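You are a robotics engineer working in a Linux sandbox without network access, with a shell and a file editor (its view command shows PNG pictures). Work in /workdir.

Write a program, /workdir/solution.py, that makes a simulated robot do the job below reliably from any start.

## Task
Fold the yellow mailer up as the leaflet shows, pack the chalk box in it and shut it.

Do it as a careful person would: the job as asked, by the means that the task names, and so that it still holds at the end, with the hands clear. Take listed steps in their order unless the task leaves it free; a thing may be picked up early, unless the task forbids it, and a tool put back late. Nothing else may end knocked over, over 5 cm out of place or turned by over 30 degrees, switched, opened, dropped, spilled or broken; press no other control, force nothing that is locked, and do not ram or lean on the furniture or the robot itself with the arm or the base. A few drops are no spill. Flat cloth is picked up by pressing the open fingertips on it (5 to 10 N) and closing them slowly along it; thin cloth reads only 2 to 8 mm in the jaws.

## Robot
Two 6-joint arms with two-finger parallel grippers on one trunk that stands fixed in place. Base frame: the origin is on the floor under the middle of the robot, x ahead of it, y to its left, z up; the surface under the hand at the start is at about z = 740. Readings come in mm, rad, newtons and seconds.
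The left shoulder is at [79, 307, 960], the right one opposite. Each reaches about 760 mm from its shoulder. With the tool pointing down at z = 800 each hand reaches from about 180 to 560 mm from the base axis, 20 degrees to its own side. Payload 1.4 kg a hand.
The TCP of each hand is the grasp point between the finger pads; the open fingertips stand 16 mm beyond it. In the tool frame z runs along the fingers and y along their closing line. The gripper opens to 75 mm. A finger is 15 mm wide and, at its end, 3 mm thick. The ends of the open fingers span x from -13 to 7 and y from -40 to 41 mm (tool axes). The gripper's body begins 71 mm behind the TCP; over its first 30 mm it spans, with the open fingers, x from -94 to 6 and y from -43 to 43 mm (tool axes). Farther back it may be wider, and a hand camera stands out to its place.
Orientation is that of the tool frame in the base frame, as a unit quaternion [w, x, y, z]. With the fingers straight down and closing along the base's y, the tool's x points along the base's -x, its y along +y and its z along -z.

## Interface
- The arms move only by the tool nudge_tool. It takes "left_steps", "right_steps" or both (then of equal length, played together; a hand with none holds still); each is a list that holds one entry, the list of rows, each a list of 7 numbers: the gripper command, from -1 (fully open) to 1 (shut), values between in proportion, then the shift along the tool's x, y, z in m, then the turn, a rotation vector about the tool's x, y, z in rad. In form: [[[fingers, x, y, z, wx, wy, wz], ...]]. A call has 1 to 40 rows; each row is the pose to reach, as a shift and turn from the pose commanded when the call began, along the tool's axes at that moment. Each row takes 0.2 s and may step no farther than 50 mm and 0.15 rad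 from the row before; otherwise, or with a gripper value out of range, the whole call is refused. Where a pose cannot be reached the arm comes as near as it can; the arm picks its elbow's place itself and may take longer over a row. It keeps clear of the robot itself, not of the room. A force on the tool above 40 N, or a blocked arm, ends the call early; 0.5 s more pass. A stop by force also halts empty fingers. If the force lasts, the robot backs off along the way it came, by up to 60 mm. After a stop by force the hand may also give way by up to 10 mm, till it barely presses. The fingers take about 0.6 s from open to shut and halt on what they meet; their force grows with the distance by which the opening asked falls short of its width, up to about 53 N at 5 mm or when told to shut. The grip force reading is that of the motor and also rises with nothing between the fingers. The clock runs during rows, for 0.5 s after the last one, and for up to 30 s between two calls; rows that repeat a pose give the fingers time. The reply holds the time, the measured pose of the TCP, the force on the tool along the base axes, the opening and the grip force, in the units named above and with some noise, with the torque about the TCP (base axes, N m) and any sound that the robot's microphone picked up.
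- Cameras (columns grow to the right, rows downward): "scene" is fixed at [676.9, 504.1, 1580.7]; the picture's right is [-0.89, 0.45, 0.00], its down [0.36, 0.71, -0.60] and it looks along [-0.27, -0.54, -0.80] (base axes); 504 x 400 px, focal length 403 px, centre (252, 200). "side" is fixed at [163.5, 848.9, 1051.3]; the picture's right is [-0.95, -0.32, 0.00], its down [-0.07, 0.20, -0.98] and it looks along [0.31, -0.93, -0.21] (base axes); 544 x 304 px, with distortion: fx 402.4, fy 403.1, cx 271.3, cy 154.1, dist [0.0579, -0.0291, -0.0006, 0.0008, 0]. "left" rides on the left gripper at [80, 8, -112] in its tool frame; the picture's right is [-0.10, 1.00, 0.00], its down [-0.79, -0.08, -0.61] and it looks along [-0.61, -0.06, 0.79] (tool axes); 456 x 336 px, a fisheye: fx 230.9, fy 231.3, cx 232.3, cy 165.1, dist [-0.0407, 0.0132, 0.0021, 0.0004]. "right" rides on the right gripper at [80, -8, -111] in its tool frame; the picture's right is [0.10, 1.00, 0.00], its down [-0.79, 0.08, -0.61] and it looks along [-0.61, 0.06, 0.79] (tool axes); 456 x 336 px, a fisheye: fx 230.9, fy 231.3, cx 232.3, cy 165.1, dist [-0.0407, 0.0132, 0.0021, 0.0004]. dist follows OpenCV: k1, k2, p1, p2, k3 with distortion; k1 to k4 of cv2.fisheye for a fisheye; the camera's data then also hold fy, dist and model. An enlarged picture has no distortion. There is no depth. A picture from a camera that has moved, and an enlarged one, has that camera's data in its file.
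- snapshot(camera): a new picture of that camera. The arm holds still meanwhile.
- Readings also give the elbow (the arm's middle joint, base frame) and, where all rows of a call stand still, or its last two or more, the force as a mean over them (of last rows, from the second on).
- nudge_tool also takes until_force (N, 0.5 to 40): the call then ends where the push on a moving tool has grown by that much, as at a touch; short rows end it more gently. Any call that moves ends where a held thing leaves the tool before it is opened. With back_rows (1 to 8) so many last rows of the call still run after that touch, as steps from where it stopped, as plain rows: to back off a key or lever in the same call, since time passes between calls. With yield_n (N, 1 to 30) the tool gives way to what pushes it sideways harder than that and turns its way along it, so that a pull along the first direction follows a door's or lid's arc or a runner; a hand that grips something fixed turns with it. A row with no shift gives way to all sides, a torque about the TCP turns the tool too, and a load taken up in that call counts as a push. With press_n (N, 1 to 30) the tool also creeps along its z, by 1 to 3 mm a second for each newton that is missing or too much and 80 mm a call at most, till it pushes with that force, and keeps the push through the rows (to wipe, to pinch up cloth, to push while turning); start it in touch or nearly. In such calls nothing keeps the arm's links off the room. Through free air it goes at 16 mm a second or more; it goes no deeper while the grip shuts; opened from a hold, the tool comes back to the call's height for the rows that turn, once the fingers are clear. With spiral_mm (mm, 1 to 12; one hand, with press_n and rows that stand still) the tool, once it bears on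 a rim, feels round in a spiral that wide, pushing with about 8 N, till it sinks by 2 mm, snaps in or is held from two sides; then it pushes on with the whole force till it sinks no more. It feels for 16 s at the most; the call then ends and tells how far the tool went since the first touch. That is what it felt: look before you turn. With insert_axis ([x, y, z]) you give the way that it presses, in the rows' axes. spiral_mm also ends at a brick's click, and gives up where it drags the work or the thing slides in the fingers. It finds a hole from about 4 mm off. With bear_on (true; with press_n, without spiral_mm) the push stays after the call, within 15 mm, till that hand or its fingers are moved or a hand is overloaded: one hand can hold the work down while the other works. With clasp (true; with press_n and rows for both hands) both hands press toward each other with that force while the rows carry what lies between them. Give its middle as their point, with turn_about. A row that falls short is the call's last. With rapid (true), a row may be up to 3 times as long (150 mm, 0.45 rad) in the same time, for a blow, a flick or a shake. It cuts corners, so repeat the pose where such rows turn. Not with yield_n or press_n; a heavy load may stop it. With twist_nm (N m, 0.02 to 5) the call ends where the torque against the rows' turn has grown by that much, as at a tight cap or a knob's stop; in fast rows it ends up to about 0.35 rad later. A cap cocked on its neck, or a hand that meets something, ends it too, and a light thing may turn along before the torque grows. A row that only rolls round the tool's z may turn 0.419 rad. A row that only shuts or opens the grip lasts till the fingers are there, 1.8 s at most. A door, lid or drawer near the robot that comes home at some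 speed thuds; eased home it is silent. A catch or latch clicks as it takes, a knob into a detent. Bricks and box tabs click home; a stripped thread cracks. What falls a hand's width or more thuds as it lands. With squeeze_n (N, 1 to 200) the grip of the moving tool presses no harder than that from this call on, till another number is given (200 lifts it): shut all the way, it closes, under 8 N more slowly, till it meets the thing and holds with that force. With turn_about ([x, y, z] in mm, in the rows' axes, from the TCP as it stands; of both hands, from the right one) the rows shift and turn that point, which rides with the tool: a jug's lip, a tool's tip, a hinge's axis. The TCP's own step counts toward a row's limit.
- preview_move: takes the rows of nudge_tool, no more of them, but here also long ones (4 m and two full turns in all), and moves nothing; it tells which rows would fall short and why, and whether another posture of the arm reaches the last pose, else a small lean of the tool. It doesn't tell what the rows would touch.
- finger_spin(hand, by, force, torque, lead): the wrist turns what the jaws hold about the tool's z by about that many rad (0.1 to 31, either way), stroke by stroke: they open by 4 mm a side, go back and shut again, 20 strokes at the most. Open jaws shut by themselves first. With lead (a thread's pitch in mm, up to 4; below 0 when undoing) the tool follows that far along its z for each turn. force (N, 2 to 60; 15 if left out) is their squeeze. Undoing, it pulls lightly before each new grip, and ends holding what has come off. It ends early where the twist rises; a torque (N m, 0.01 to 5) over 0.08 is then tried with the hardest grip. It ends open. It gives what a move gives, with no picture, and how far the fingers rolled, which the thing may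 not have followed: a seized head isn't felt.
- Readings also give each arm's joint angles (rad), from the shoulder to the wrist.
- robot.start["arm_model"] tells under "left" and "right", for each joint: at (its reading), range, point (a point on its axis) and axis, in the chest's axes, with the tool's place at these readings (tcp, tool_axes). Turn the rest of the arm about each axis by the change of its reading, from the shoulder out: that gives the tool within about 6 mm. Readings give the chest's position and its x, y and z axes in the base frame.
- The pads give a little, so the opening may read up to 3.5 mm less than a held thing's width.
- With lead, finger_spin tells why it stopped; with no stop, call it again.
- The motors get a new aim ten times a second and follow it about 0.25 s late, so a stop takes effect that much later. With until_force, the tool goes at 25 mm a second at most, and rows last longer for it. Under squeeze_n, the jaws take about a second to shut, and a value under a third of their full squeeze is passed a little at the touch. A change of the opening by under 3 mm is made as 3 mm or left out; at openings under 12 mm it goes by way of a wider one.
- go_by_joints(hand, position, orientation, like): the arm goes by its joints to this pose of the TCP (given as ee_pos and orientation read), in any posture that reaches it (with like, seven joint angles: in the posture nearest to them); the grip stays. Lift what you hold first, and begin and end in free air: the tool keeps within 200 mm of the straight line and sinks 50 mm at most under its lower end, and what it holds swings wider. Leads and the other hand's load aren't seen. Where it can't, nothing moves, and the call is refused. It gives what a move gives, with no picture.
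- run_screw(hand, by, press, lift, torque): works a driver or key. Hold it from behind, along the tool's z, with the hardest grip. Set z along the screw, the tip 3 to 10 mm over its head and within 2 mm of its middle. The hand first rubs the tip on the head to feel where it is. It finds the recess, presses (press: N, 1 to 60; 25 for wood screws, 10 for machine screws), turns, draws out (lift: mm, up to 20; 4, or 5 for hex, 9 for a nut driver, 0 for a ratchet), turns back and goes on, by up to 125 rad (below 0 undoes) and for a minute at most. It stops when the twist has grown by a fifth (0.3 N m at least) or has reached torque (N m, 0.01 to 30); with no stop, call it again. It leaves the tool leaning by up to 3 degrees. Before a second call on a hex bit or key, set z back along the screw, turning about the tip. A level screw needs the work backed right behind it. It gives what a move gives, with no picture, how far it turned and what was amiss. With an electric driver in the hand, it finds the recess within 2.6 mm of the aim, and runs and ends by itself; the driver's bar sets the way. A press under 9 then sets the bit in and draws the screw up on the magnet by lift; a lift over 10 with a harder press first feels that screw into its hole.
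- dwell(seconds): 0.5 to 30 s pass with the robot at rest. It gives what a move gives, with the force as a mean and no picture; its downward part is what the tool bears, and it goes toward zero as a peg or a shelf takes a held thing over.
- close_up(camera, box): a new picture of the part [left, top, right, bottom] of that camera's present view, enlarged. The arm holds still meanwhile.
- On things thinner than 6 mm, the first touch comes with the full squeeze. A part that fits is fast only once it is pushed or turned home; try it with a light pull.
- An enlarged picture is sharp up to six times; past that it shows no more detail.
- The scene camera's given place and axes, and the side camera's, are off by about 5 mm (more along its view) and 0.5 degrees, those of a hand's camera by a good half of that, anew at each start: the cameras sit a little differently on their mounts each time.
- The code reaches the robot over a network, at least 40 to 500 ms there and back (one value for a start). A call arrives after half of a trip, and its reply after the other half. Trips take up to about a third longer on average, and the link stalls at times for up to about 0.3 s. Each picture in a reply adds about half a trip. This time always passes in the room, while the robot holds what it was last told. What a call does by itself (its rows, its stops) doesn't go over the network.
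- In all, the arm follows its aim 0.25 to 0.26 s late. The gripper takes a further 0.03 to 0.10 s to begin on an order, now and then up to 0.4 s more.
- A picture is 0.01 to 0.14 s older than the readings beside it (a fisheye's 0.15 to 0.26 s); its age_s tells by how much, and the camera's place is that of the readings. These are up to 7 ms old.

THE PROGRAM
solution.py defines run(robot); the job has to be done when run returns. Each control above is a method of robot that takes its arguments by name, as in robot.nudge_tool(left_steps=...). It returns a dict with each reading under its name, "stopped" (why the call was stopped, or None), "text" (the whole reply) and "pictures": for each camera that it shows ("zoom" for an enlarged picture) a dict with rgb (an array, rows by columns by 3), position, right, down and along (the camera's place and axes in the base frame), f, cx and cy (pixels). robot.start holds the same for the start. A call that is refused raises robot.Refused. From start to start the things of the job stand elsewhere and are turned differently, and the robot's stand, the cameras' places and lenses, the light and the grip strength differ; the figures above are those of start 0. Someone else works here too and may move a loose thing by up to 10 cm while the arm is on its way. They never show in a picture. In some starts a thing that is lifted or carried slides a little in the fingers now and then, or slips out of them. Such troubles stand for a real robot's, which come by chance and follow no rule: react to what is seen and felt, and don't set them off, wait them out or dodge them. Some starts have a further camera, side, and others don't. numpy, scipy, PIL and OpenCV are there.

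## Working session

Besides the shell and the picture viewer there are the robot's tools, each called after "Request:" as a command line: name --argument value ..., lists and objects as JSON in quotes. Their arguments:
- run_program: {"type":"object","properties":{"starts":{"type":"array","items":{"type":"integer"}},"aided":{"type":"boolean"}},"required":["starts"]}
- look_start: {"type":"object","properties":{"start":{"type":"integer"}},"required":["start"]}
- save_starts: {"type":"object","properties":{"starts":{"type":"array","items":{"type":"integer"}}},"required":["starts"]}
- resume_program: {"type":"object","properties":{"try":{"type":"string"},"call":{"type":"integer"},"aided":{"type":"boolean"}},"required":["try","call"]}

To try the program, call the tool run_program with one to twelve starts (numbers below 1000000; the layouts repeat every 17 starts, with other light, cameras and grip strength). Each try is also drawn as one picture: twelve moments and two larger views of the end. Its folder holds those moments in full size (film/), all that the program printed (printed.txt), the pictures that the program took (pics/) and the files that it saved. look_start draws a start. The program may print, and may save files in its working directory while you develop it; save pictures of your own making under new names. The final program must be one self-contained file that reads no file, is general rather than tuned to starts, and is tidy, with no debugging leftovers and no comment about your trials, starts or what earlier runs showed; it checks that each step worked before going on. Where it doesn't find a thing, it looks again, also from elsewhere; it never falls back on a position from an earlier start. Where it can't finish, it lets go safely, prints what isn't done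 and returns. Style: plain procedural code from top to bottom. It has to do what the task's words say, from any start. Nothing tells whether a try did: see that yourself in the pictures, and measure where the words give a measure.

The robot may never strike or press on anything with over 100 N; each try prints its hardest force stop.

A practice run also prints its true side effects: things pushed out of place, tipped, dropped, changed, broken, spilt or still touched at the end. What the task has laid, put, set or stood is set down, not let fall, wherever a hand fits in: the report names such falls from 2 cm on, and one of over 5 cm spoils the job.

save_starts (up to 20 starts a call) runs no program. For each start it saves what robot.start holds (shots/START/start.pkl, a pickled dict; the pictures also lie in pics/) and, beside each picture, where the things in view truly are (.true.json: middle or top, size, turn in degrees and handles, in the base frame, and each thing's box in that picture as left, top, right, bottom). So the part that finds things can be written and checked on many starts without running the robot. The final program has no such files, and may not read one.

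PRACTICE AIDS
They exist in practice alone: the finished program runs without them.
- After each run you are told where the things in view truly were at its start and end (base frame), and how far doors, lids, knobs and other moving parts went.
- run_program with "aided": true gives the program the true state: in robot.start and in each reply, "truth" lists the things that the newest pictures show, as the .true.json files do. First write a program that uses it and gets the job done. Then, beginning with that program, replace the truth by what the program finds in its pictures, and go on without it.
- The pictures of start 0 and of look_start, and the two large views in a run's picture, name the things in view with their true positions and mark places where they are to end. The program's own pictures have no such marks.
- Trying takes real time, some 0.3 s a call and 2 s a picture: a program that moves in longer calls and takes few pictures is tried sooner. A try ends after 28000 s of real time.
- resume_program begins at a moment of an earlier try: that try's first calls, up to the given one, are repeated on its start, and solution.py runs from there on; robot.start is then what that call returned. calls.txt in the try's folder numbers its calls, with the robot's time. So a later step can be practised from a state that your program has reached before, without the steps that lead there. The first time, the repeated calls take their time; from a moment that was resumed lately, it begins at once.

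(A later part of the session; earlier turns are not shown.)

```bash
cd /workdir && cat p/01_geom.py p/02_arm.py
```

```text
"""Fold the mailer, pack the chalk box in it and shut it.

Lengths are in mm and angles in degrees; poses are 4 x 4 matrices in the base frame.
The mailer's frame sits in the middle of its floor: x toward the lid, y to the left, z up.
Card springs back, so every crease is bent well past the angle at which it is to stay.
"""
import re
from contextlib import suppress
from types import SimpleNamespace

import cv2
import numpy as np
from scipy.optimize import least_squares
from scipy.spatial import cKDTree
from scipy.spatial.transform import Rotation

TABLE = 740.0
HANDS = ('left', 'right')
SIDE = {'left': 1, 'right': -1}
OTHER = {'left': 'right', 'right': 'left'}
UP = np.array([0.0, 0.0, 1.0])
BASE = np.eye(4)

S = SimpleNamespace()  # what is known at present about the robot, the mailer and the chalk box


class Setback(Exception):
    """A step did not go as it should."""


def need(ok, trouble):
    if not ok:
        raise Setback(trouble)


# ---------------------------------------------------------------- geometry

def cosd(a):
    return np.cos(np.radians(a))


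def sind(a):
    return np.sin(np.radians(a))


def unit(v):
    v = np.asarray(v, float)
    return v / np.maximum(np.linalg.norm(v, axis=-1, keepdims=True), 1e-9)


def polar(radius, angle):
    """A point of the upright x-z plane."""
    return np.array([radius * cosd(angle), 0, radius * sind(angle)])


def steps(start, end, size):
    """Even steps of at most this size after start, up to end."""
    return np.linspace(start, end, max(1, int(np.ceil(abs(end - start) / size - 1e-6))) + 1)[1:]


def rotv(vector):
    return cv2.Rodrigues(np.asarray(vector, float))[0]


def rotvec(R):
    return Rotation.from_matrix(R).as_rotvec()


def rot(axis, angle):
    return rotv(unit(axis) * np.radians(angle))


def rx(angle):
    return rot([1, 0, 0], angle)


def ry(angle):
    return rot([0, 1, 0], angle)


def rz(angle):
    return rot([0, 0, 1], angle)


def pose(p=(0, 0, 0), R=np.eye(3)):
    T = np.eye(4)
    T[:3, :3], T[:3, 3] = R, p
    return T


def inv(T):
    return pose(-T[:3, :3].T @ T[:3, 3], T[:3, :3].T)


def place(T, points):
    return np.asarray(points, float) @ T[:3, :3].T + T[:3, 3]


def about(point, R):
    return pose(point - R @ point, R)


def shifted(T, x=0, y=0, z=0):
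    return pose([x, y, z]) @ T


def mix(A, B, t):
    return pose(A[:3, 3] + t * (B[:3, 3] - A[:3, 3]), A[:3, :3] @ rotv(t * rotvec(A[:3, :3].T @ B[:3, :3])))


def gap(A, B):
    """Distance (mm) and turn (rad) between two poses."""
    return np.linalg.norm(A[:3, 3] - B[:3, 3]), np.linalg.norm(rotvec(A[:3, :3].T @ B[:3, :3]))


def on_table(x, y, heading):
    return pose([x, y, TABLE], rz(heading))


def heading_of(T):
    return np.degrees(np.arctan2(T[1, 0], T[0, 0]))


def from_axes(p, axes):
    U, _, Vt = np.linalg.svd(np.array(axes).T)
    return pose(p, U @ Vt)


# ---------------------------------------------------------------- the arms

JOINTS = [0, 1, 3, 4, 5, 6]  # the readings that belong to real joints
CHEST = np.array([0.0, 0.0, 960.0])
STIFFNESS = np.array([80, 80, 80, 10, 10, 10.0])  # of the motors, N m / rad
SAG = np.array([0, 0.05, 0.09, 0.5, 0.7, 0])  # of the gears, which the readings miss, degrees / N m
FRICTION = np.array([0.5, 0.7, 0.7, 0.35, 0.12, 0.1])  # N m
MASSES = (1.47, 0.98, 0.47, 0.4, 0.65)  # of the links, kg
# An arm's errors: joint offsets, camera shift and turn, sag, shoulder shift and turn.
USUAL_ERRORS = np.r_[0, 0, 0, 1.5, 0, 0, np.zeros(6), SAG, 7, 0, -2, 0, -0.6, 0]
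ERROR_SPREAD = np.r_[[0.8] * 3, [2.5] * 3, [3] * 3, [0.3] * 3, 0.01, 0.04, 0.06, 0.25, 0.4, 0.3, 8, 4, 4, [0.5] * 3]

DOWN = np.diag([-1.0, 1.0, -1.0])
TIP = np.array([0, 0, 16.0])
HOME = {h: pose([300, 330 * SIDE[h], 980], DOWN) for h in HANDS}


def fingertip(y):
    return np.array([0, y, 16.0])


def shoulder(h):
    return np.array([79, 307 * SIDE[h], 960.0])


def chain(h, q):
    """The tool's pose, and each joint's axis and a point on it."""
    model, T, axes, points = S.arm_model[h], np.eye(4), [], []
    for i in JOINTS:
        axis, point = unit(model['axis'][i]), model['point'][i] + CHEST
        axes.append(T[:3, :3] @ axis)
        points.append(place(T, point))
        T = T @ about(point, rotv(axis * (q[i] - model['at'][i])))
    return T @ from_axes(model['tcp'] + CHEST, model['tool_axes']), np.array(axes), np.array(points)


def fk(h, q):
    return chain(h, q)[0]


def angle_about(axis, a, b):
    a, b = a - axis * (a @ axis), b - axis * (b @ axis)
    return np.arctan2(axis @ np.cross(a, b), a @ b)


def ik(h, T):
    """The joint angles for a pose, and how far (rad) they stay from their limits: below 0 it is out of reach."""
    model = S.arm_model[h]
    rest, axes, points = S.rest_chain[h]
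    wrist = points[5] + axes[5] * ((points[4] - points[5]) @ axes[5])
    across, motion = axes[1], T @ inv(rest)
    swivel = angle_about(axes[0], np.cross(across, UP), place(motion, wrist) - points[0])
    motion = about(points[0], rotv(-swivel * axes[0])) @ motion
    pointing = motion[:3, :3] @ axes[5]
    level = np.cross(across, axes[4])
    level *= np.sign(level @ axes[5])
    sideways = pointing @ across
    yaw = angle_about(axes[4], axes[5], across * sideways + level * np.sqrt(max(0, 1 - sideways ** 2)))
    pitch = angle_about(across, level, pointing)
    roll = rotvec((rotv(across * pitch) @ rotv(axes[4] * yaw)).T @ motion[:3, :3]) @ axes[5]
    spans = [place(motion, wrist) - rotv(across * pitch) @ (wrist - points[3]) - points[1],
             points[2] - points[1], points[3] - points[2]]
    reach, upper, fore = (v - across * (v @ across) for v in spans)
    cosine = (reach @ reach - upper @ upper - fore @ fore) / (2 * np.linalg.norm(upper) * np.linalg.norm(fore))
    bend = angle_about(across, upper, fore)
    elbow = np.sign(bend) * np.arccos(np.clip(cosine, -1, 1)) - bend
    lift = angle_about(across, upper + rotv(across * elbow) @ fore, reach)
    q = np.array(model['at'], float)
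    q[JOINTS] += [swivel, lift, elbow, pitch - lift - elbow, yaw, roll]
    q[6] = (q[6] + np.pi) % (2 * np.pi) - np.pi
    low, high = np.array(model['range'])[JOINTS].T
    return q, -abs(cosine) if abs(cosine) > 1 else np.minimum(q[JOINTS] - low, high - q[JOINTS]).min()


def joint_torques(h, q, force, moment):
    """What a force (N) and moment (N m) at the TCP come to in each joint."""
    T, axes, points = chain(h, q)
    return np.cross(axes, T[:3, 3] - points) @ force / 1000 + axes @ moment


def weight_torques(h, q):
    T, axes, points = chain(h, q)
    centres = [*(points[1:5] + points[2:6]) / 2, place(T, [-40, 0, -85])]
    torques = np.zeros(6)
    for k, (centre, mass) in enumerate(zip(centres, MASSES), 2):
        torques[:k] -= 9.81 * mass / 1000 * np.cross(axes[:k], centre - points[:k])[:, 2]
    return torques


def bent(h, q, by, errors):
    """The true pose of the tool where the motors read q and the joints are off by these degrees."""
    q = np.array(q, float)
    q[JOINTS] += np.radians(by)
    return about(shoulder(h) - 40 * UP, rotv(np.radians(errors[21:]))) @ pose(errors[18:21]) @ fk(h, q)


def correction(h, q, load=0):
    """What turns the pose that is read into the true one."""
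    errors = S.errors[h]
    return bent(h, q, errors[:6] + errors[12:18] * weight_torques(h, q) + SAG * load, errors) @ inv(fk(h, q))


def read_pose(h):
    w, x, y, z = S.reading[h + '_orientation']
    return pose(S.reading[h + '_ee_pos'], Rotation.from_quat([x, y, z, w]).as_matrix())


def hand(h):
    """Where the hand truly is."""
    q = S.reading[h + '_joint angles']
    torques = joint_torques(h, q, S.reading[h + '_ft_force'], S.reading[h + '_torque'])
    return correction(h, q, torques - np.clip(torques, -FRICTION, FRICTION)) @ read_pose(h)


def opening(h):
    return S.reading[h + '_opening']


def as_read(h, T):
    """The pose to command for the hand to be truly at T."""
    asked = T
    for _ in range(2):
        asked = inv(correction(h, ik(h, asked)[0])) @ T
    return asked


def slack(h, T):
    return ik(h, as_read(h, T))[1]


def loaded(h, T, force, at=None, moment=(0, 0, 0)):
    """The pose to aim at so that the soft arm, standing at T, pushes with this force (at the fingertips)."""
    at = place(T, TIP) if at is None else at
    q = ik(h, as_read(h, T))[0]
    torques = joint_torques(h, q, force, np.cross(at - T[:3, 3], force) / 1000 + moment)
    beyond = q.copy()
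    beyond[JOINTS] += torques * (1 / STIFFNESS + np.radians(SAG))
    return fk(h, beyond) @ inv(fk(h, q)) @ T


def aim(h, frame, p, yaw=0, out=0, near=0, point=TIP):
    """The pose that puts a point of the tool at p, leaning outward and toward the front.

    It is written for the left hand and mirrored for the right one.
    """
    R = rx(-out) @ ry(-near) @ rz(yaw) @ DOWN
    return mirrored(h, frame, pose(p - R @ point, R))


def mirrored(h, frame, T):
    flip = np.diag([1, SIDE[h], 1, 1.0])
    return frame @ flip @ T @ flip


def leaning(frame, p, yaw=0, lean=0, toward=0, point=TIP):
    """The pose that puts a point of the tool at p, leaning toward a heading of the frame."""
    R = rot([-sind(toward), cosd(toward), 0], lean) @ rz(yaw) @ DOWN
    return frame @ pose(p - R @ point, R)


def aloft(h, T, height):
    """A pose over T's fingertips: upright, or leaning toward the shoulder as far as the wrist needs."""
    p = np.r_[place(T, TIP)[:2], TABLE + height]
    upright = rotv(unit(np.cross(T[:3, 2], -UP)) * np.arccos(np.clip(-T[2, 2], -1, 1))) @ T[:3, :3]
    for lean in range(0, 60, 8):
        R = rot(np.cross(UP, shoulder(h) - p), lean) @ upright
        if ik(h, pose(p - R @ TIP, R))[1] > 0.2:
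            break
    return pose(p - R @ TIP, R)


def block(xs, ys, zs):
    return np.stack(np.meshgrid(*(np.linspace(*span, 4) for span in (xs, ys, zs))), -1).reshape(-1, 3)


def hand_parts(width):
    """Convex pieces of a gripper in its tool frame: fingers, body, wrist and camera."""
    profile = ((16, -7, 4), (0, -21, 6), (-20, -39, 12), (-42, -73, 20), (-58, -98, 24))
    finger = np.array([(x, width / 2 + y, z) for z, far, thick in profile for x in (7, far) for y in (-1, thick)])
    half = max(45, width / 2 + 26)
    return [finger, finger * [1, -1, 1], block((-102, 8), (-half, half), (-86, -56)),
            block((-78, -10), (-34, 34), (-200, -84)), block((-10, 104), (-24, 24), (-137, -102))]


def room(T, width=0):
    """How far a hand at T stays from the robot's own platform and shoulders, and from the leaflet."""
    x, y, z = place(T, np.vstack(hand_parts(width))).T
    platform = np.hypot(np.maximum(x - 180, 0), np.maximum(np.abs(z - 842) - 26, 0))
    shoulders = np.hypot(np.hypot(x - 79, np.abs(y) - 307), np.maximum(z - 1030, 0)) - 50
    return min(platform.min(), shoulders.min(), np.maximum(S.far + 0.3 * (z - TABLE) - x, -90 - y).min())


def obstacles(*standing):
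    """Points all over the mailer and round the hands that stand still."""
    grown = [place(hand(h), part + 25 * unit(part - part.mean(0))) for h in standing for part in hand_parts(opening(h))]
    return cKDTree(np.vstack([card_points(), *grown]))


def clearance(T, things, width=0):
    """How far a hand at T stays from the table, these things and the rest of the room."""
    points = place(T, np.vstack(hand_parts(width)))
    return min(room(T, width), points[:, 2].min() - TABLE, things.query(points)[0].min())


def route(h, T, things):
    """Waypoints through free air to T, by even turns of the joints: directly, or else round about."""
    def detours(end):
        poses = [end @ pose([0, 0, -70]), shifted(end, z=90), aloft(h, end, 250)]
        return [[]] + [[q] for q, spare in (ik(h, as_read(h, P)) for P in poses) if spare > 0]

    start, ways = hand(h), []
    enough = min(35, clearance(start, things, S.grip[h]), clearance(T, things, S.grip[h])) - 4
    for stations in sorted([first + last for first in detours(start) for last in detours(T)], key=len):
        joints = [ik(h, S.aim[h])[0], *stations, ik(h, as_read(h, T))[0]]
        between = [a + t * (b - a) for a, b in zip(joints, joints[1:])
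                   for t in steps(0, 1, 1 / 3 / np.ceil(0.01 + 4 * np.abs(b - a).max()))]
        way = [correction(h, q) @ fk(h, q) for q in between[:-1]] + [T]
        ways.append((min(clearance(point, things, S.grip[h]) for point in way), way[2::3]))
        if ways[-1][0] > enough:
            break
    return max(ways, key=lambda way: way[0])[1]


# ---------------------------------------------------------------- moving

def rows_between(A, B, step, turn):
    distance, angle = gap(A, B)
    return int(max(distance / step, angle / turn)) + 1


def move(paths=None, grips=None, step=30, turn=0.13, hold=1, **options):
    """Take the hands through their poses together. Openings are one for the whole move, or one for each pose."""
    paths, grips = paths or {}, grips or {}
    poses, widths = {}, {}
    for h in {**paths, **grips}:
        path = paths.get(h, [])
        poses[h] = [S.aim[h]] + [as_read(h, T) for T in ([path] if isinstance(path, np.ndarray) else path)]
        need(all(ik(h, T)[1] > -0.2 for T in poses[h][1:]), f'the {h} hand cannot reach its place')
        width = grips.get(h, S.grip[h])
        widths[h] = [S.grip[h], *width] if np.ndim(width) else [width]
    count = max(2, *map(len, poses.values()))
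    for series in (*poses.values(), *widths.values()):
        series += [series[-1]] * (count - len(series))
    rows = {h: [] for h in poses}
    for i in range(1, count):
        n = max(rows_between(P[i - 1], P[i], step, turn) for P in poses.values())
        for h in rows:
            rows[h] += [(mix(*poses[h][i - 1:i + 1], k / n), np.interp(k, [0, n], widths[h][i - 1:i + 1]))
                        for k in range(1, n + 1)]
    play({h: rows[h] + rows[h][-1:] * hold for h in rows}, **options)


def play(rows, carrying=False, **options):
    """Send the rows. A crease that springs out of the fingers stops the robot; then the rest is sent again."""
    while any(rows.values()):
        lists = {}
        for h in rows:
            changes = [(inv(S.aim[h]) @ T, np.clip(1 - width / 37.5, -1, 1)) for T, width in rows[h][:40]]
            lists[h + '_steps'] = [[np.r_[grip, D[:3, 3] / 1000, rotvec(D[:3, :3])].tolist() for D, grip in changes]]
        reply = S.robot.nudge_tool(**lists, **options)
        stopped = reply['stopped']
        row = re.search(r'row (\d+)', stopped or '')
        done = int(row[1]) if row else len(changes)
        for h in rows:
            S.aim[h], S.grip[h] = rows[h][done - 1]
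        rows, wanted = {h: rows[h][done:] for h in rows}, dict(S.aim)
        take_reading(reply)
        if stopped:
            need('left the' in stopped and not carrying, 'the arm was stopped: ' + stopped)
            rest = max(map(len, rows.values()))
            n = max(rows_between(S.aim[h], wanted[h], 30, 0.13) for h in HANDS)
            rows = {h: [(mix(S.aim[h], wanted[h], k / n), S.grip[h]) for k in range(1, n + 1)]
                    + rows.get(h, [(wanted[h], S.grip[h])] * rest) for h in HANDS}


def take_reading(reply):
    S.reading = reply
    S.clicks += str(reply.get('heard', '')).count('click')
    for h in HANDS:
        notes = ' '.join(str(reply[key]) for key in reply if key.startswith(h + ' hand'))
        shortfalls = [float(mm) for mm in re.findall(r'short by ([\d.]+) mm', notes)]
        if reply['stopped'] or notes:
            S.adrift.add(h)
        if reply['stopped'] or max(shortfalls, default=0) > 25:
            S.aim[h] = read_pose(h)


def wait(seconds):
    take_reading(S.robot.dwell(seconds=seconds))


def regain_aim(h):
    """After a stop the commanded pose is known only roughly; in free air it is set afresh."""
    x, y, z, w = Rotation.from_matrix(S.aim[h][:3, :3]).as_quat().tolist()
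    with suppress(S.robot.Refused):
        take_reading(S.robot.go_by_joints(hand=h, position=S.aim[h][:3, 3].tolist(), orientation=[w, x, y, z],
                                          like=list(S.reading[h + '_joint angles'])))
        S.adrift.discard(h)


def travel(goals, grips=None, hold=0):
    """Go through free air; the fingers take their new opening on the way."""
    goals = {h: T for h, T in goals.items() if not np.allclose(as_read(h, T), S.aim[h], atol=0.01)}
    if goals or grips:
        things = obstacles(*set(HANDS) - set(goals))
        move({h: route(h, T, things) for h, T in goals.items()}, grips, step=45, turn=0.145, hold=hold, squeeze_n=200)
    for h in S.adrift & set(goals):
        regain_aim(h)


def park(*hands):
    travel({h: HOME[h] for h in hands})


def withdraw(*hands):
    """Take the load off, draw the fingers back along their own line and raise them."""
    paths = {}
    for h in hands:
        T = shifted(hand(h), z=5)
        paths[h] = [T, shifted(T, z=10) @ pose([0, 0, -65])]
    move(paths, hold=0)


def settle(h, T, point=TIP, axes=(1, 1, 1), tolerance=0.8, tries=2):
    """Bring a point of the tool to its place at T; gives the shift that this took."""
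    shift = np.zeros(3)
    for _ in range(tries):
        error = (place(T, point) - place(hand(h), point)) * axes
        if np.linalg.norm(error) < tolerance:
            break
        shift += error
        move({h: pose(shift) @ T})
    return pose(shift)


def trace(stages, fixes=None, limit=22):
    """Go through stages of {hand: (pose, force)}, making up after each for how far the soft arms fell short."""
    fixes = fixes or {h: np.zeros(6) for h in stages[0]}
    for stage in stages:
        aims = {h: loaded(h, T, force) for h, (T, force) in stage.items()}
        move({h: pose(fixes[h][:3]) @ about(place(T, TIP), rotv(fixes[h][3:])) @ T for h, T in aims.items()},
             step=9, turn=0.12, hold=0)
        for h, (T, _) in stage.items():
            now, fix = hand(h), fixes[h]
            fix += 0.7 * np.r_[place(T, TIP) - place(now, TIP), rotvec(T[:3, :3] @ now[:3, :3].T)]
            fix[:3] *= limit / max(limit, np.linalg.norm(fix[:3]))
            fix[3:] *= limit / max(limit, 200 * np.linalg.norm(fix[3:]))
        note('trace', *stage, level=2)  #dev
    return fixes


def hold_down(h, T, force, width=0):
    """Press the lower fingertip down at T: lightly first, so that it does not skid."""
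    lower = min((place(T, fingertip(y)) for y in (width / 2, -width / 2)), key=lambda tip: tip[2])
    travel({h: shifted(T, z=9) @ pose([0, 0, -70])}, {h: width})
    move({h: shifted(T, z=9)})
    shift = settle(h, shifted(T, z=9), tolerance=1.5, tries=1)
    move({h: shift @ loaded(h, T, -2 * UP, lower)}, step=6)
    need(gap(hand(h), T)[0] < 12, 'the fingertips did not get down')
    move({h: [shift @ loaded(h, T, -share * force * UP, lower) for share in (0.15, 0.3, 1)]}, step=12)
    note('hold', h)  #dev
```

```bash
cd /workdir && cat p/08_blank.py p/09_walls.py
```

```text
# ---------------------------------------------------------------- moving the mailer

WALLS_SPOT = on_table(364, 40, 90)  # with the lid to the left, each hand faces one of the long walls
BOX_SPOT = on_table(422, 12, 0)
LID_SPOT = on_table(400, 0, 0)


def stands_at(spot, distance=22, turn=7):
    shift, angle = gap(S.mailer, spot)
    return shift < distance and np.degrees(angle) < turn


def lies_flat(point):
    """Whether the card lies flat on the table all round this point of the blank."""
    ring = point[:2] + 11 * np.array([(cosd(a), sind(a)) for a in range(0, 360, 45)])
    flat = [name for name in PANELS if S.angles.get(name, 0) < 8]
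    return np.any([on_panel(name, ring + shift) for name in flat for shift in ((1, 1), (-1, -1))], 0).all()


def drag_poses(path):
    """For each hand, its poses on a point far out on its side of the blank, as the blank goes along the path."""
    def merit(h, poses):
        return min(20, *(min(room(T), 150 * slack(h, T)) for T in poses[::4] + [shifted(poses[0], z=70)]))

    across, choices = path[len(path) // 2][1, :3], []
    for middle in (0, 40, 80):
        poses = {}
        for h in HANDS:
            spot = next(filter(lies_flat, [[middle, 0, CARD] + SIDE[h] * far * across for far in range(150, 0, -5)]))
            poses[h] = max(([aim(h, BASE, place(T, spot) * [1, SIDE[h], 1], 0, out, near) for T in path]
                            for out, near in ((10, 0), (10, -12), (24, 14), (36, 24))), key=lambda way: merit(h, way))
        choices.append(poses)
    return max(choices, key=lambda poses: min(merit(h, poses[h]) for h in HANDS))


def drag_blank(goal):
    """Drag the blank over the table with a light push of both hands' fingertips."""
    poses = drag_poses([mix(S.mailer, goal, t / 8) for t in range(9)])
    travel({h: shifted(poses[h][0], z=70) for h in HANDS}, dict.fromkeys(HANDS, 0))
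    move({h: shifted(poses[h][0], z=10) for h in HANDS}, hold=0)
    move({h: loaded(h, poses[h][0], -7 * UP) for h in HANDS}, step=8)
    move({h: [loaded(h, T, 3.5 * unit(T[:3, 3] - before[:3, 3]) - 7 * UP) for before, T in zip(path, path[1:])]
          for h, path in poses.items()}, step=14)
    S.mailer = goal
    withdraw(*HANDS)
    look()


def bring_blank(spot):
    for _ in range(5):
        if stands_at(spot):
            return
        drag_blank(mix(S.mailer, spot, 1 / (int(np.degrees(gap(S.mailer, spot)[1]) / 52) + 1)))
    raise Setback('the blank does not slide to its place')


def carry_box(goal):
    """Turn the mailer by its upright front wall, and then slide it."""
    def choice(h, yaw, share):
        """The hand's poses for going this share of the way, after how well they suit the arm."""
        end = mix(S.mailer, goal, share)
        way = [mix(S.mailer, pose(S.mailer[:3, 3], end[:3, :3]), t / 8) for t in range(9)] + [end]
        path = [aim(h, mailer, [-56, 40, 26], yaw) for mailer in way]
        merit = min(15, *(min(room(shifted(T, z=z)), 100 * slack(h, T)) for T in path[::3] for z in (0, 55)))
        return merit, h, path, end

    choices = [choice(h, yaw, share) for share in (1, 0.5) for yaw in (-90, 90) for h in HANDS]
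    _, h, path, end = max(choices, key=lambda choice: choice[0])
    park(OTHER[h])
    travel({h: shifted(path[0], z=55)}, {h: 34})
    move({h: path[0]}, step=15)
    move(grips={h: 0}, hold=2)
    need(0.6 < opening(h) < 5, 'the front wall is not in the fingers')
    move({h: path[1:]}, step=15)
    settle(h, path[-1], tries=1)
    S.mailer = end
    move(grips={h: 34}, hold=2)
    withdraw(h)
    look()


def bring_box(spot, distance=15, turn=6):
    for _ in range(4):
        if stands_at(spot, distance, turn):
            return
        carry_box(spot)
    raise Setback('the mailer does not slide to its place')


# ---------------------------------------------------------------- raising an edge off the table

def nip(h, hinge, reach, angle, yaw, roll, down, squeeze, stiffness):
    """Raise a panel that lies flat: one finger pins the card inside the crease, the other squeezes the free
    edge, and the hand rolls about the first. The frame hinge sits on the crease, with x pointing inward."""
    pinning = -np.sign(yaw)

    def hand_at(z, lean):
        return leaning(hinge, [inside, 0, z], yaw, lean, 0, fingertip(pinning * half))

    def pressing(lean, force, share):
        T, turned = hand_at(CARD, lean), max(lean, 0)
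        return loaded(h, shift @ T, hinge[:3, :3] @ [force * turned / 130, 0, -force],
                      place(T, fingertip(pinning * half * share)), hinge[:3, 1] * stiffness * turned)

    half, inside = 37, 68.5 - reach * cosd(angle)
    over = hand_at(10 + 52 * sind(angle), 0)
    travel({h: hand_at(80, 0)}, {h: 74})
    move({h: over})
    shift = settle(h, over, fingertip(pinning * half), (1, 1, 0))
    move({h: pressing(-1.2, 0, 0)}, step=5)
    move({h: pressing(-1.2, 8, 0)}, step=5)
    move(grips={h: 68}, hold=2)
    half, inside = half - 3, inside - 3
    move({h: pressing(-1.2, down, 0.1)}, step=10)
    move(grips={h: 0}, squeeze_n=squeeze)
    note('nip shut', h, frame=hinge)  #dev
    half, inside = opening(h) / 2, inside - half + opening(h) / 2
    holds = half > 24
    for start, end in ((-1.2, 0.6 * roll), (0.6 * roll, roll)):
        if holds:
            move({h: [pressing(lean, down, 1) for lean in steps(start, end, 4)]}, turn=0.149, hold=0)
            holds = opening(h) > 2 * half - 15
            note('nip roll', h, frame=hinge)  #dev
    if holds:
        wait(3)
    if opening(h) > max(40, 2 * half - 15):
        move({h: [pressing(roll / 2, down, 1), pressing(roll / 2, 0, 1)]}, hold=0)
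    else:
        move({h: shifted(hand(h), z=3)}, hold=0)
    move({h: shifted(hand(h), z=8)}, {h: 74}, hold=2, squeeze_n=200)
    move({h: shifted(hand(h), z=70)}, hold=0)


def raise_edge(h, name, spot, hinge, reach, yaw, roll=33, down=26, squeeze=11, stiffness=0.006):
    """Bend a panel up just so far that a finger gets under it."""
    if rise_of(name) < 12:
        bring_blank(spot)
        park(OTHER[h])
        S.bending = [name]
        nip(h, S.mailer @ hinge, reach, rise_of(name), yaw, roll, down, squeeze, stiffness)
        S.angles[name] = 18
        look()
    need(rise_of(name) >= 12, f'the edge of the {name} panel has not come up')


def raise_side_edge(h):
    hinge = pose([15, 152.6 * SIDE[h], 0], rz(-90 * SIDE[h]))
    raise_edge(h, h + ' inner', S.first_spot, hinge, 48.6, 90 * SIDE[h], roll=42, down=23, squeeze=10, stiffness=0.0018)


def raise_front_edge():
    raise_edge('left', 'front', WALLS_SPOT, pose([-56, 40, 0]), 51.2, -90)


def raise_flap_edge():
    raise_edge('left', 'flap', WALLS_SPOT, pose([217.6, 0, 0], rz(180)), 45.9, 90, roll=30)


# ---------------------------------------------------------------- the front and back walls

OVERFOLD = 157  # from here a long wall springs back to upright
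UPRIGHT = 85


def wall_frame(h, y):
    """A frame on the crease of the long wall on this hand's side, with x pointing away from the floor."""
    return S.mailer @ pose([56 * SIDE[h], y, 0], rz(90 - 90 * SIDE[h]))


def outside(h, frame, p, lean, swivel=0):
    """The shut fingertips at p, with the hand leaning away from the floor."""
    return leaning(frame, p, swivel - 90 * SIDE[h], lean, swivel)


def hold_mailer(h, T, force):
    """Hold the mailer down, and see with the other hand's camera whether it still stands where it stood."""
    before = S.mailer
    park(OTHER[h])
    hold_down(h, T, force)
    look([OTHER[h]])
    need(stands_at(before, 15, 8), 'the mailer has moved')


def swing_wall(h, frame, start, end, rest, fixes=None):
    """Push a long wall round its crease, against its spring, or ease it back."""
    stages = []
    for angle in steps(start, end, 13):
        normal = polar(1, angle + 90)
        T = outside(h, frame, polar(41, angle) - 3 * normal, np.interp(angle, [25, 45, 120, 150], [57, 62, 38, 22]))
        spring = 0.155 * max(0, angle - max(rest, 0.55 * (angle - 11)))
        stages.append({h: (T, frame[:3, :3] @ normal * spring)})
    return trace(stages, fixes)


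def overfold_wall(h, name, frame, start, rest, fixes=None):
    """Hold a wall folded right over, a little farther after each setback, and let it spring back."""
    end = OVERFOLD + 3 * S.setbacks
    S.bending = [*S.bending, name, f'left {name} ear', f'right {name} ear']
    swing_wall(h, frame, end - 1, end, rest, swing_wall(h, frame, start, end, rest, fixes))
    wait(16)
    peek(name + ' held', *HANDS)  #dev
    swing_wall(h, frame, end, 70, 88)
    S.angles.update({name: 88, f'left {name} ear': -10, f'right {name} ear': -10})
    withdraw(h)
    withdraw(OTHER[h])
    look()


def get_behind(h, frame, angle):
    """Slide the fingertips in under a wall that stands at this angle; gives the angle at which they arrive."""
    angle = min(angle, 80) - 14
    if angle < 25:
        path = [outside(h, frame, [x, 0, z], 55) for x, z in ((75, 55), (62, 6), (50, 6), (39, 7))]
    else:
        path = [outside(h, frame, polar(41, angle) + [x, 0, z], 58) for x, z in ((40, 45), (25, 0), (4, -2))]
    travel({h: path[0]}, {h: 0})
    move({h: path[1]})
    return max(angle, 15), trace([{h: (T, 0 * UP)} for T in path[1:]])


def fold_front_wall():
    if S.angles['front'] < UPRIGHT:
        if S.angles['front'] < 60:
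            bring_blank(WALLS_SPOT)
        else:
            bring_box(WALLS_SPOT, 26, 9)
        hold_mailer('left', outside('left', wall_frame('left', 40), [-48, 0, CARD + 0.7], 30), 23)
        frame = wall_frame('right', -35)
        start, fixes = get_behind('right', frame, S.angles['front'])
        overfold_wall('right', 'front', frame, start, S.angles['front'], fixes)
    need(S.angles['front'] >= UPRIGHT, 'the front wall is not upright')


def get_under(h, T, outward):
    """Slide the shut fingertips in under a raised edge; T is their pose right below it."""
    travel({h: pose(20 * outward + 50 * UP) @ T}, {h: 0})
    move({h: pose(12 * outward) @ T})
    shift = settle(h, pose(12 * outward) @ T, tolerance=1.5, tries=1)
    move({h: shift @ pose(-10 * outward) @ T}, step=10, hold=0)


def lift_lid(h, frame):
    """Lift the flap high, which bends the back wall up far enough for the fingertips to get under it."""
    flap = S.angles['flap']

    def under_flap(back):
        rise = 1.75 * back + flap
        p = polar(52, back) + polar(109.7, 1.6 * back) + polar(30, rise) - polar(3, rise + 90)
        return outside(h, frame, p, np.interp(back, [0, 20], [56, 62]), np.interp(back, [0, 20], [13, 0]))

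    get_under(h, outside(h, frame, [161.6 + 45.9 * cosd(flap), 0, 4.5], 55, 13), frame[:3, 0])
    move({h: [under_flap(back) for back in steps(0, 64, 5)]}, step=25)
    wait(3)
    peek('lifted', *HANDS)  #dev
    move({h: [under_flap(back) for back in steps(64, 22, 7)]}, hold=0)


def raise_back_wall():
    """Bend the back wall as far as the hand on the floor leaves room for; the other hand stays behind it."""
    hold_mailer('right', outside('right', wall_frame('right', -19), [-53, 0, CARD + 0.7], 26), 23)
    frame = wall_frame('left', 26)
    way_in = [outside('left', frame, [x, 0, z], 64) for x, z in ((130, 60), (75, 24), (42, 16), (38, 16))]
    S.bending = ['back', 'lid']
    if S.angles['back'] < 30:
        lift_lid('left', frame)
    else:
        travel({'left': way_in[0]}, {'left': 0})
    move({'left': way_in[:-1]}, step=20)
    swing_wall('left', frame, 28, 132, 30, trace([{'left': (way_in[-1], 0 * UP)}]))
    wait(12)
    peek('back 132', *HANDS)  #dev
    swing_wall('left', frame, 132, 56, 72)
    S.angles.update(back=70, lid=0)
    withdraw('right')
    look(['right'])
    need(S.angles['back'] > 55, 'the back wall has not come up')


def fold_back_wall():
    """Bend the back wall right over against a fence: one finger stands on the table, and the other meets the front
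    wall half way up, so that the mailer neither slides nor tips."""
    if S.angles['back'] < UPRIGHT:
        bring_box(WALLS_SPOT, 26, 9)
        if S.angles['back'] < 62:
            raise_back_wall()
        else:
            park('right')
            get_behind('left', wall_frame('left', 20), S.angles['back'])
        hold_down('right', leaning(wall_frame('right', 20), [18.5, 0, 1.5], 90, 58, 0, fingertip(-12)), 15, 24)
        peek('fenced', *HANDS)  #dev
        overfold_wall('left', 'back', wall_frame('left', 20) @ pose([-9, 0, -1]), 60, S.angles['back'])
    need(S.angles['back'] >= UPRIGHT, 'the back wall is not upright')


# ---------------------------------------------------------------- the ears

def at_ear(h, end, angle):
    """The fingertips low against the outside of an ear that stands at this angle."""
    def along(*values):
        return np.interp(angle, [0, 50, 90, 155], values)

    if end == 'front':
        way, lead, lean = -1, along(4, 5, 6, 4.5), (along(72, 74, 76, 84), 20, along(24, 14, 6, -5))
    else:
        way, lead, lean = 1, along(6, 6, 6, 4), (along(55, 62, 68, 72), along(30, 28, 27, 22), along(6, 12, 22, 36))
    p = [way * (56 - 38 * sind(angle) + lead * cosd(angle)), 93.3 + 38 * cosd(angle) + lead * sind(angle),
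         along(13, 12, 10, 7)]
    return aim(h, S.mailer, p, *lean)


def fold_ear(h, end):
    name, outward = f'{h} {end} ear', S.mailer[:3, 1] * SIDE[h]
    start = S.angles[name] - 18
    T = at_ear(h, end, start)
    travel({h: pose(45 * outward + 60 * UP) @ T}, {h: 0})
    S.bending = [name]
    move({h: [pose(35 * outward + 20 * UP) @ T, T]})
    trace([{h: (at_ear(h, end, angle), 0 * UP)} for angle in steps(start, 155, 22)], limit=14)
    peek(name + ' held', h)  #dev
    wait(8)
    path = [at_ear(h, end, angle) for angle in steps(155, 62, 10)]
    move({h: path + [pose(25 * outward + 10 * UP) @ path[-1], pose(45 * outward + 60 * UP) @ path[-1]]}, hold=0)
    S.angles[name] = 90
    look([h])


def hold_floor(h):
    hold_mailer(h, aim(h, S.mailer, [-24, 50, CARD + 2], 0, 15, 19), 22)


def fold_ears(h):
    """Fold in both ears on one side, while the other hand holds the floor down."""
    def standing_out():
        return [end for end in ('back', 'front') if S.angles[f'{h} {end} ear'] < 80]

    if standing_out():
        bring_box(BOX_SPOT)
        hold_floor(OTHER[h])
        for end in standing_out():
            fold_ear(h, end)
        withdraw(OTHER[h])
        look()
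    need(not standing_out(), f'the {h} ears are not in')


# ---------------------------------------------------------------- the side walls

def beside_wall(h, y, z, out, near=0, width=0):
    """The tip of the outer finger at this place across the side wall."""
    return aim(h, S.mailer, [-18, y, z], 0, out, near, fingertip(width / 2))


def raise_side_wall(h):
    """Get under the inner wall, lift it and then push the outer wall upright."""
    def round_crease(radius, angle, out):
        return beside_wall(h, 95.6 + radius * cosd(angle), radius * sind(angle), out, 15)

    inward = -SIDE[h] * S.mailer[:3, 1]
    outer = S.angles[h + ' outer']
    if outer < 30:
        edge = 95.6 + 57 * cosd(outer) + 48.6 * cosd(rise_of(h + ' inner'))
        get_under(h, beside_wall(h, edge, 4.5, 55, 15), -inward)
        path = [round_crease(*point) for point in ((86, 10, 57), (84, 27, 60), (80, 46, 64), (44, 46, 66))]
    else:
        travel({h: round_crease(130, 25, 60)}, {h: 0})
        path = [round_crease(80, 20, 62), round_crease(44, 25, 64), round_crease(44, 46, 66)]
    move({h: path}, step=15)
    trace([{h: (round_crease(42, angle, 66 + 4 * t), (0.5 + 1.5 * t) * inward)}
           for angle, t in ((59, 1 / 3), (72, 2 / 3), (85, 1))])
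    peek('raised', *HANDS)  #dev


def roll_side_wall(h):
    """Open the jaws over the upright wall, break its ridge with the inner finger, and pinch the inner wall down."""
    inward = -SIDE[h] * S.mailer[:3, 1]
    ridge = place(S.mailer, [-18, 92 * SIDE[h], 55])
    T = beside_wall(h, 97.5, 14.5, 68, 15, 40)
    move({h: [beside_wall(h, 98, 42, 70, 15, width) for width in (14, 28, 40)]
          + [beside_wall(h, 97.5, z, 68, 15, 40) for z in (34, 22)]}, {h: [14, 28, 40]}, step=8, hold=0)
    for force in (6, 14, 22, 30):
        move({h: loaded(h, T, force * (0.25 * inward - UP), ridge)}, step=8)
    wait(6)
    peek('ridge', h)  #dev
    path = [loaded(h, T, 3 * inward, ridge), loaded(h, beside_wall(h, 97.5, 40, 66, 15, 40), 2 * inward, ridge)]
    path += [loaded(h, beside_wall(h, 97.5, 40, out, np.interp(out, [30, 66], [25, 15]), 40), inward, ridge)
             for out in steps(66, 0, 11)]
    move({h: path}, step=10, hold=0)
    peek('rolled', h)  #dev
    move({h: beside_wall(h, 97, 22, 0, 25, 40)}, step=8, hold=0)
    widths = [32, 24, 16, 8]
    move({h: [beside_wall(h, 97, 22, 0, 25, width) for width in widths]}, {h: widths}, step=2)
    move(grips={h: 0}, hold=2)
    peek('pinched', h)  #dev
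    move(grips={h: 0}, hold=2, squeeze_n=16)
    move({h: loaded(h, hand(h), -26 * UP)}, step=10)
    peek('dragged', h)  #dev
    move({h: hand(h)}, step=10, hold=0)
    move(grips={h: 30}, hold=2, squeeze_n=200)
    withdraw(h)


def fold_side_wall(h):
    """The outer wall stays upright only once the inner one has caught; else both spring half open."""
    outer, top, inner = h + ' outer', h + ' top', h + ' inner'
    locked = {outer: 90, top: 91, inner: 89}
    if S.angles[outer] < 78:
        bring_box(BOX_SPOT)
        hold_floor(OTHER[h])
        S.clicks, S.bending = 0, [outer]
        raise_side_wall(h)
        roll_side_wall(h)
        withdraw(OTHER[h])
        S.angles.update(locked)
        look()
    S.angles.update(locked if S.angles[outer] >= 78 else {top: 40, inner: 50})
    need(S.angles[outer] >= 78, f'the {h} side wall is not locked')


def press_tabs_home(h):
    """Unless the tabs have clicked into their slots, press on the ridge above them."""
    for force in (25, 31):
        if S.clicks >= 2:
            return
        T = aim(h, S.mailer, [0, 92.5, 54], -90, 0, 20)
        travel({h: shifted(T, z=8) @ pose([0, 0, -40])}, {h: 0})
        move({h: shifted(T, z=8)})
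        shift = settle(h, shifted(T, z=8))
        move({h: [shift @ loaded(h, T, -share * force * UP) for share in (0.1, 0.3, 0.6, 1)]}, step=6, hold=5)
        peek('tabs', h)  #dev
        withdraw(h)
        look()
```

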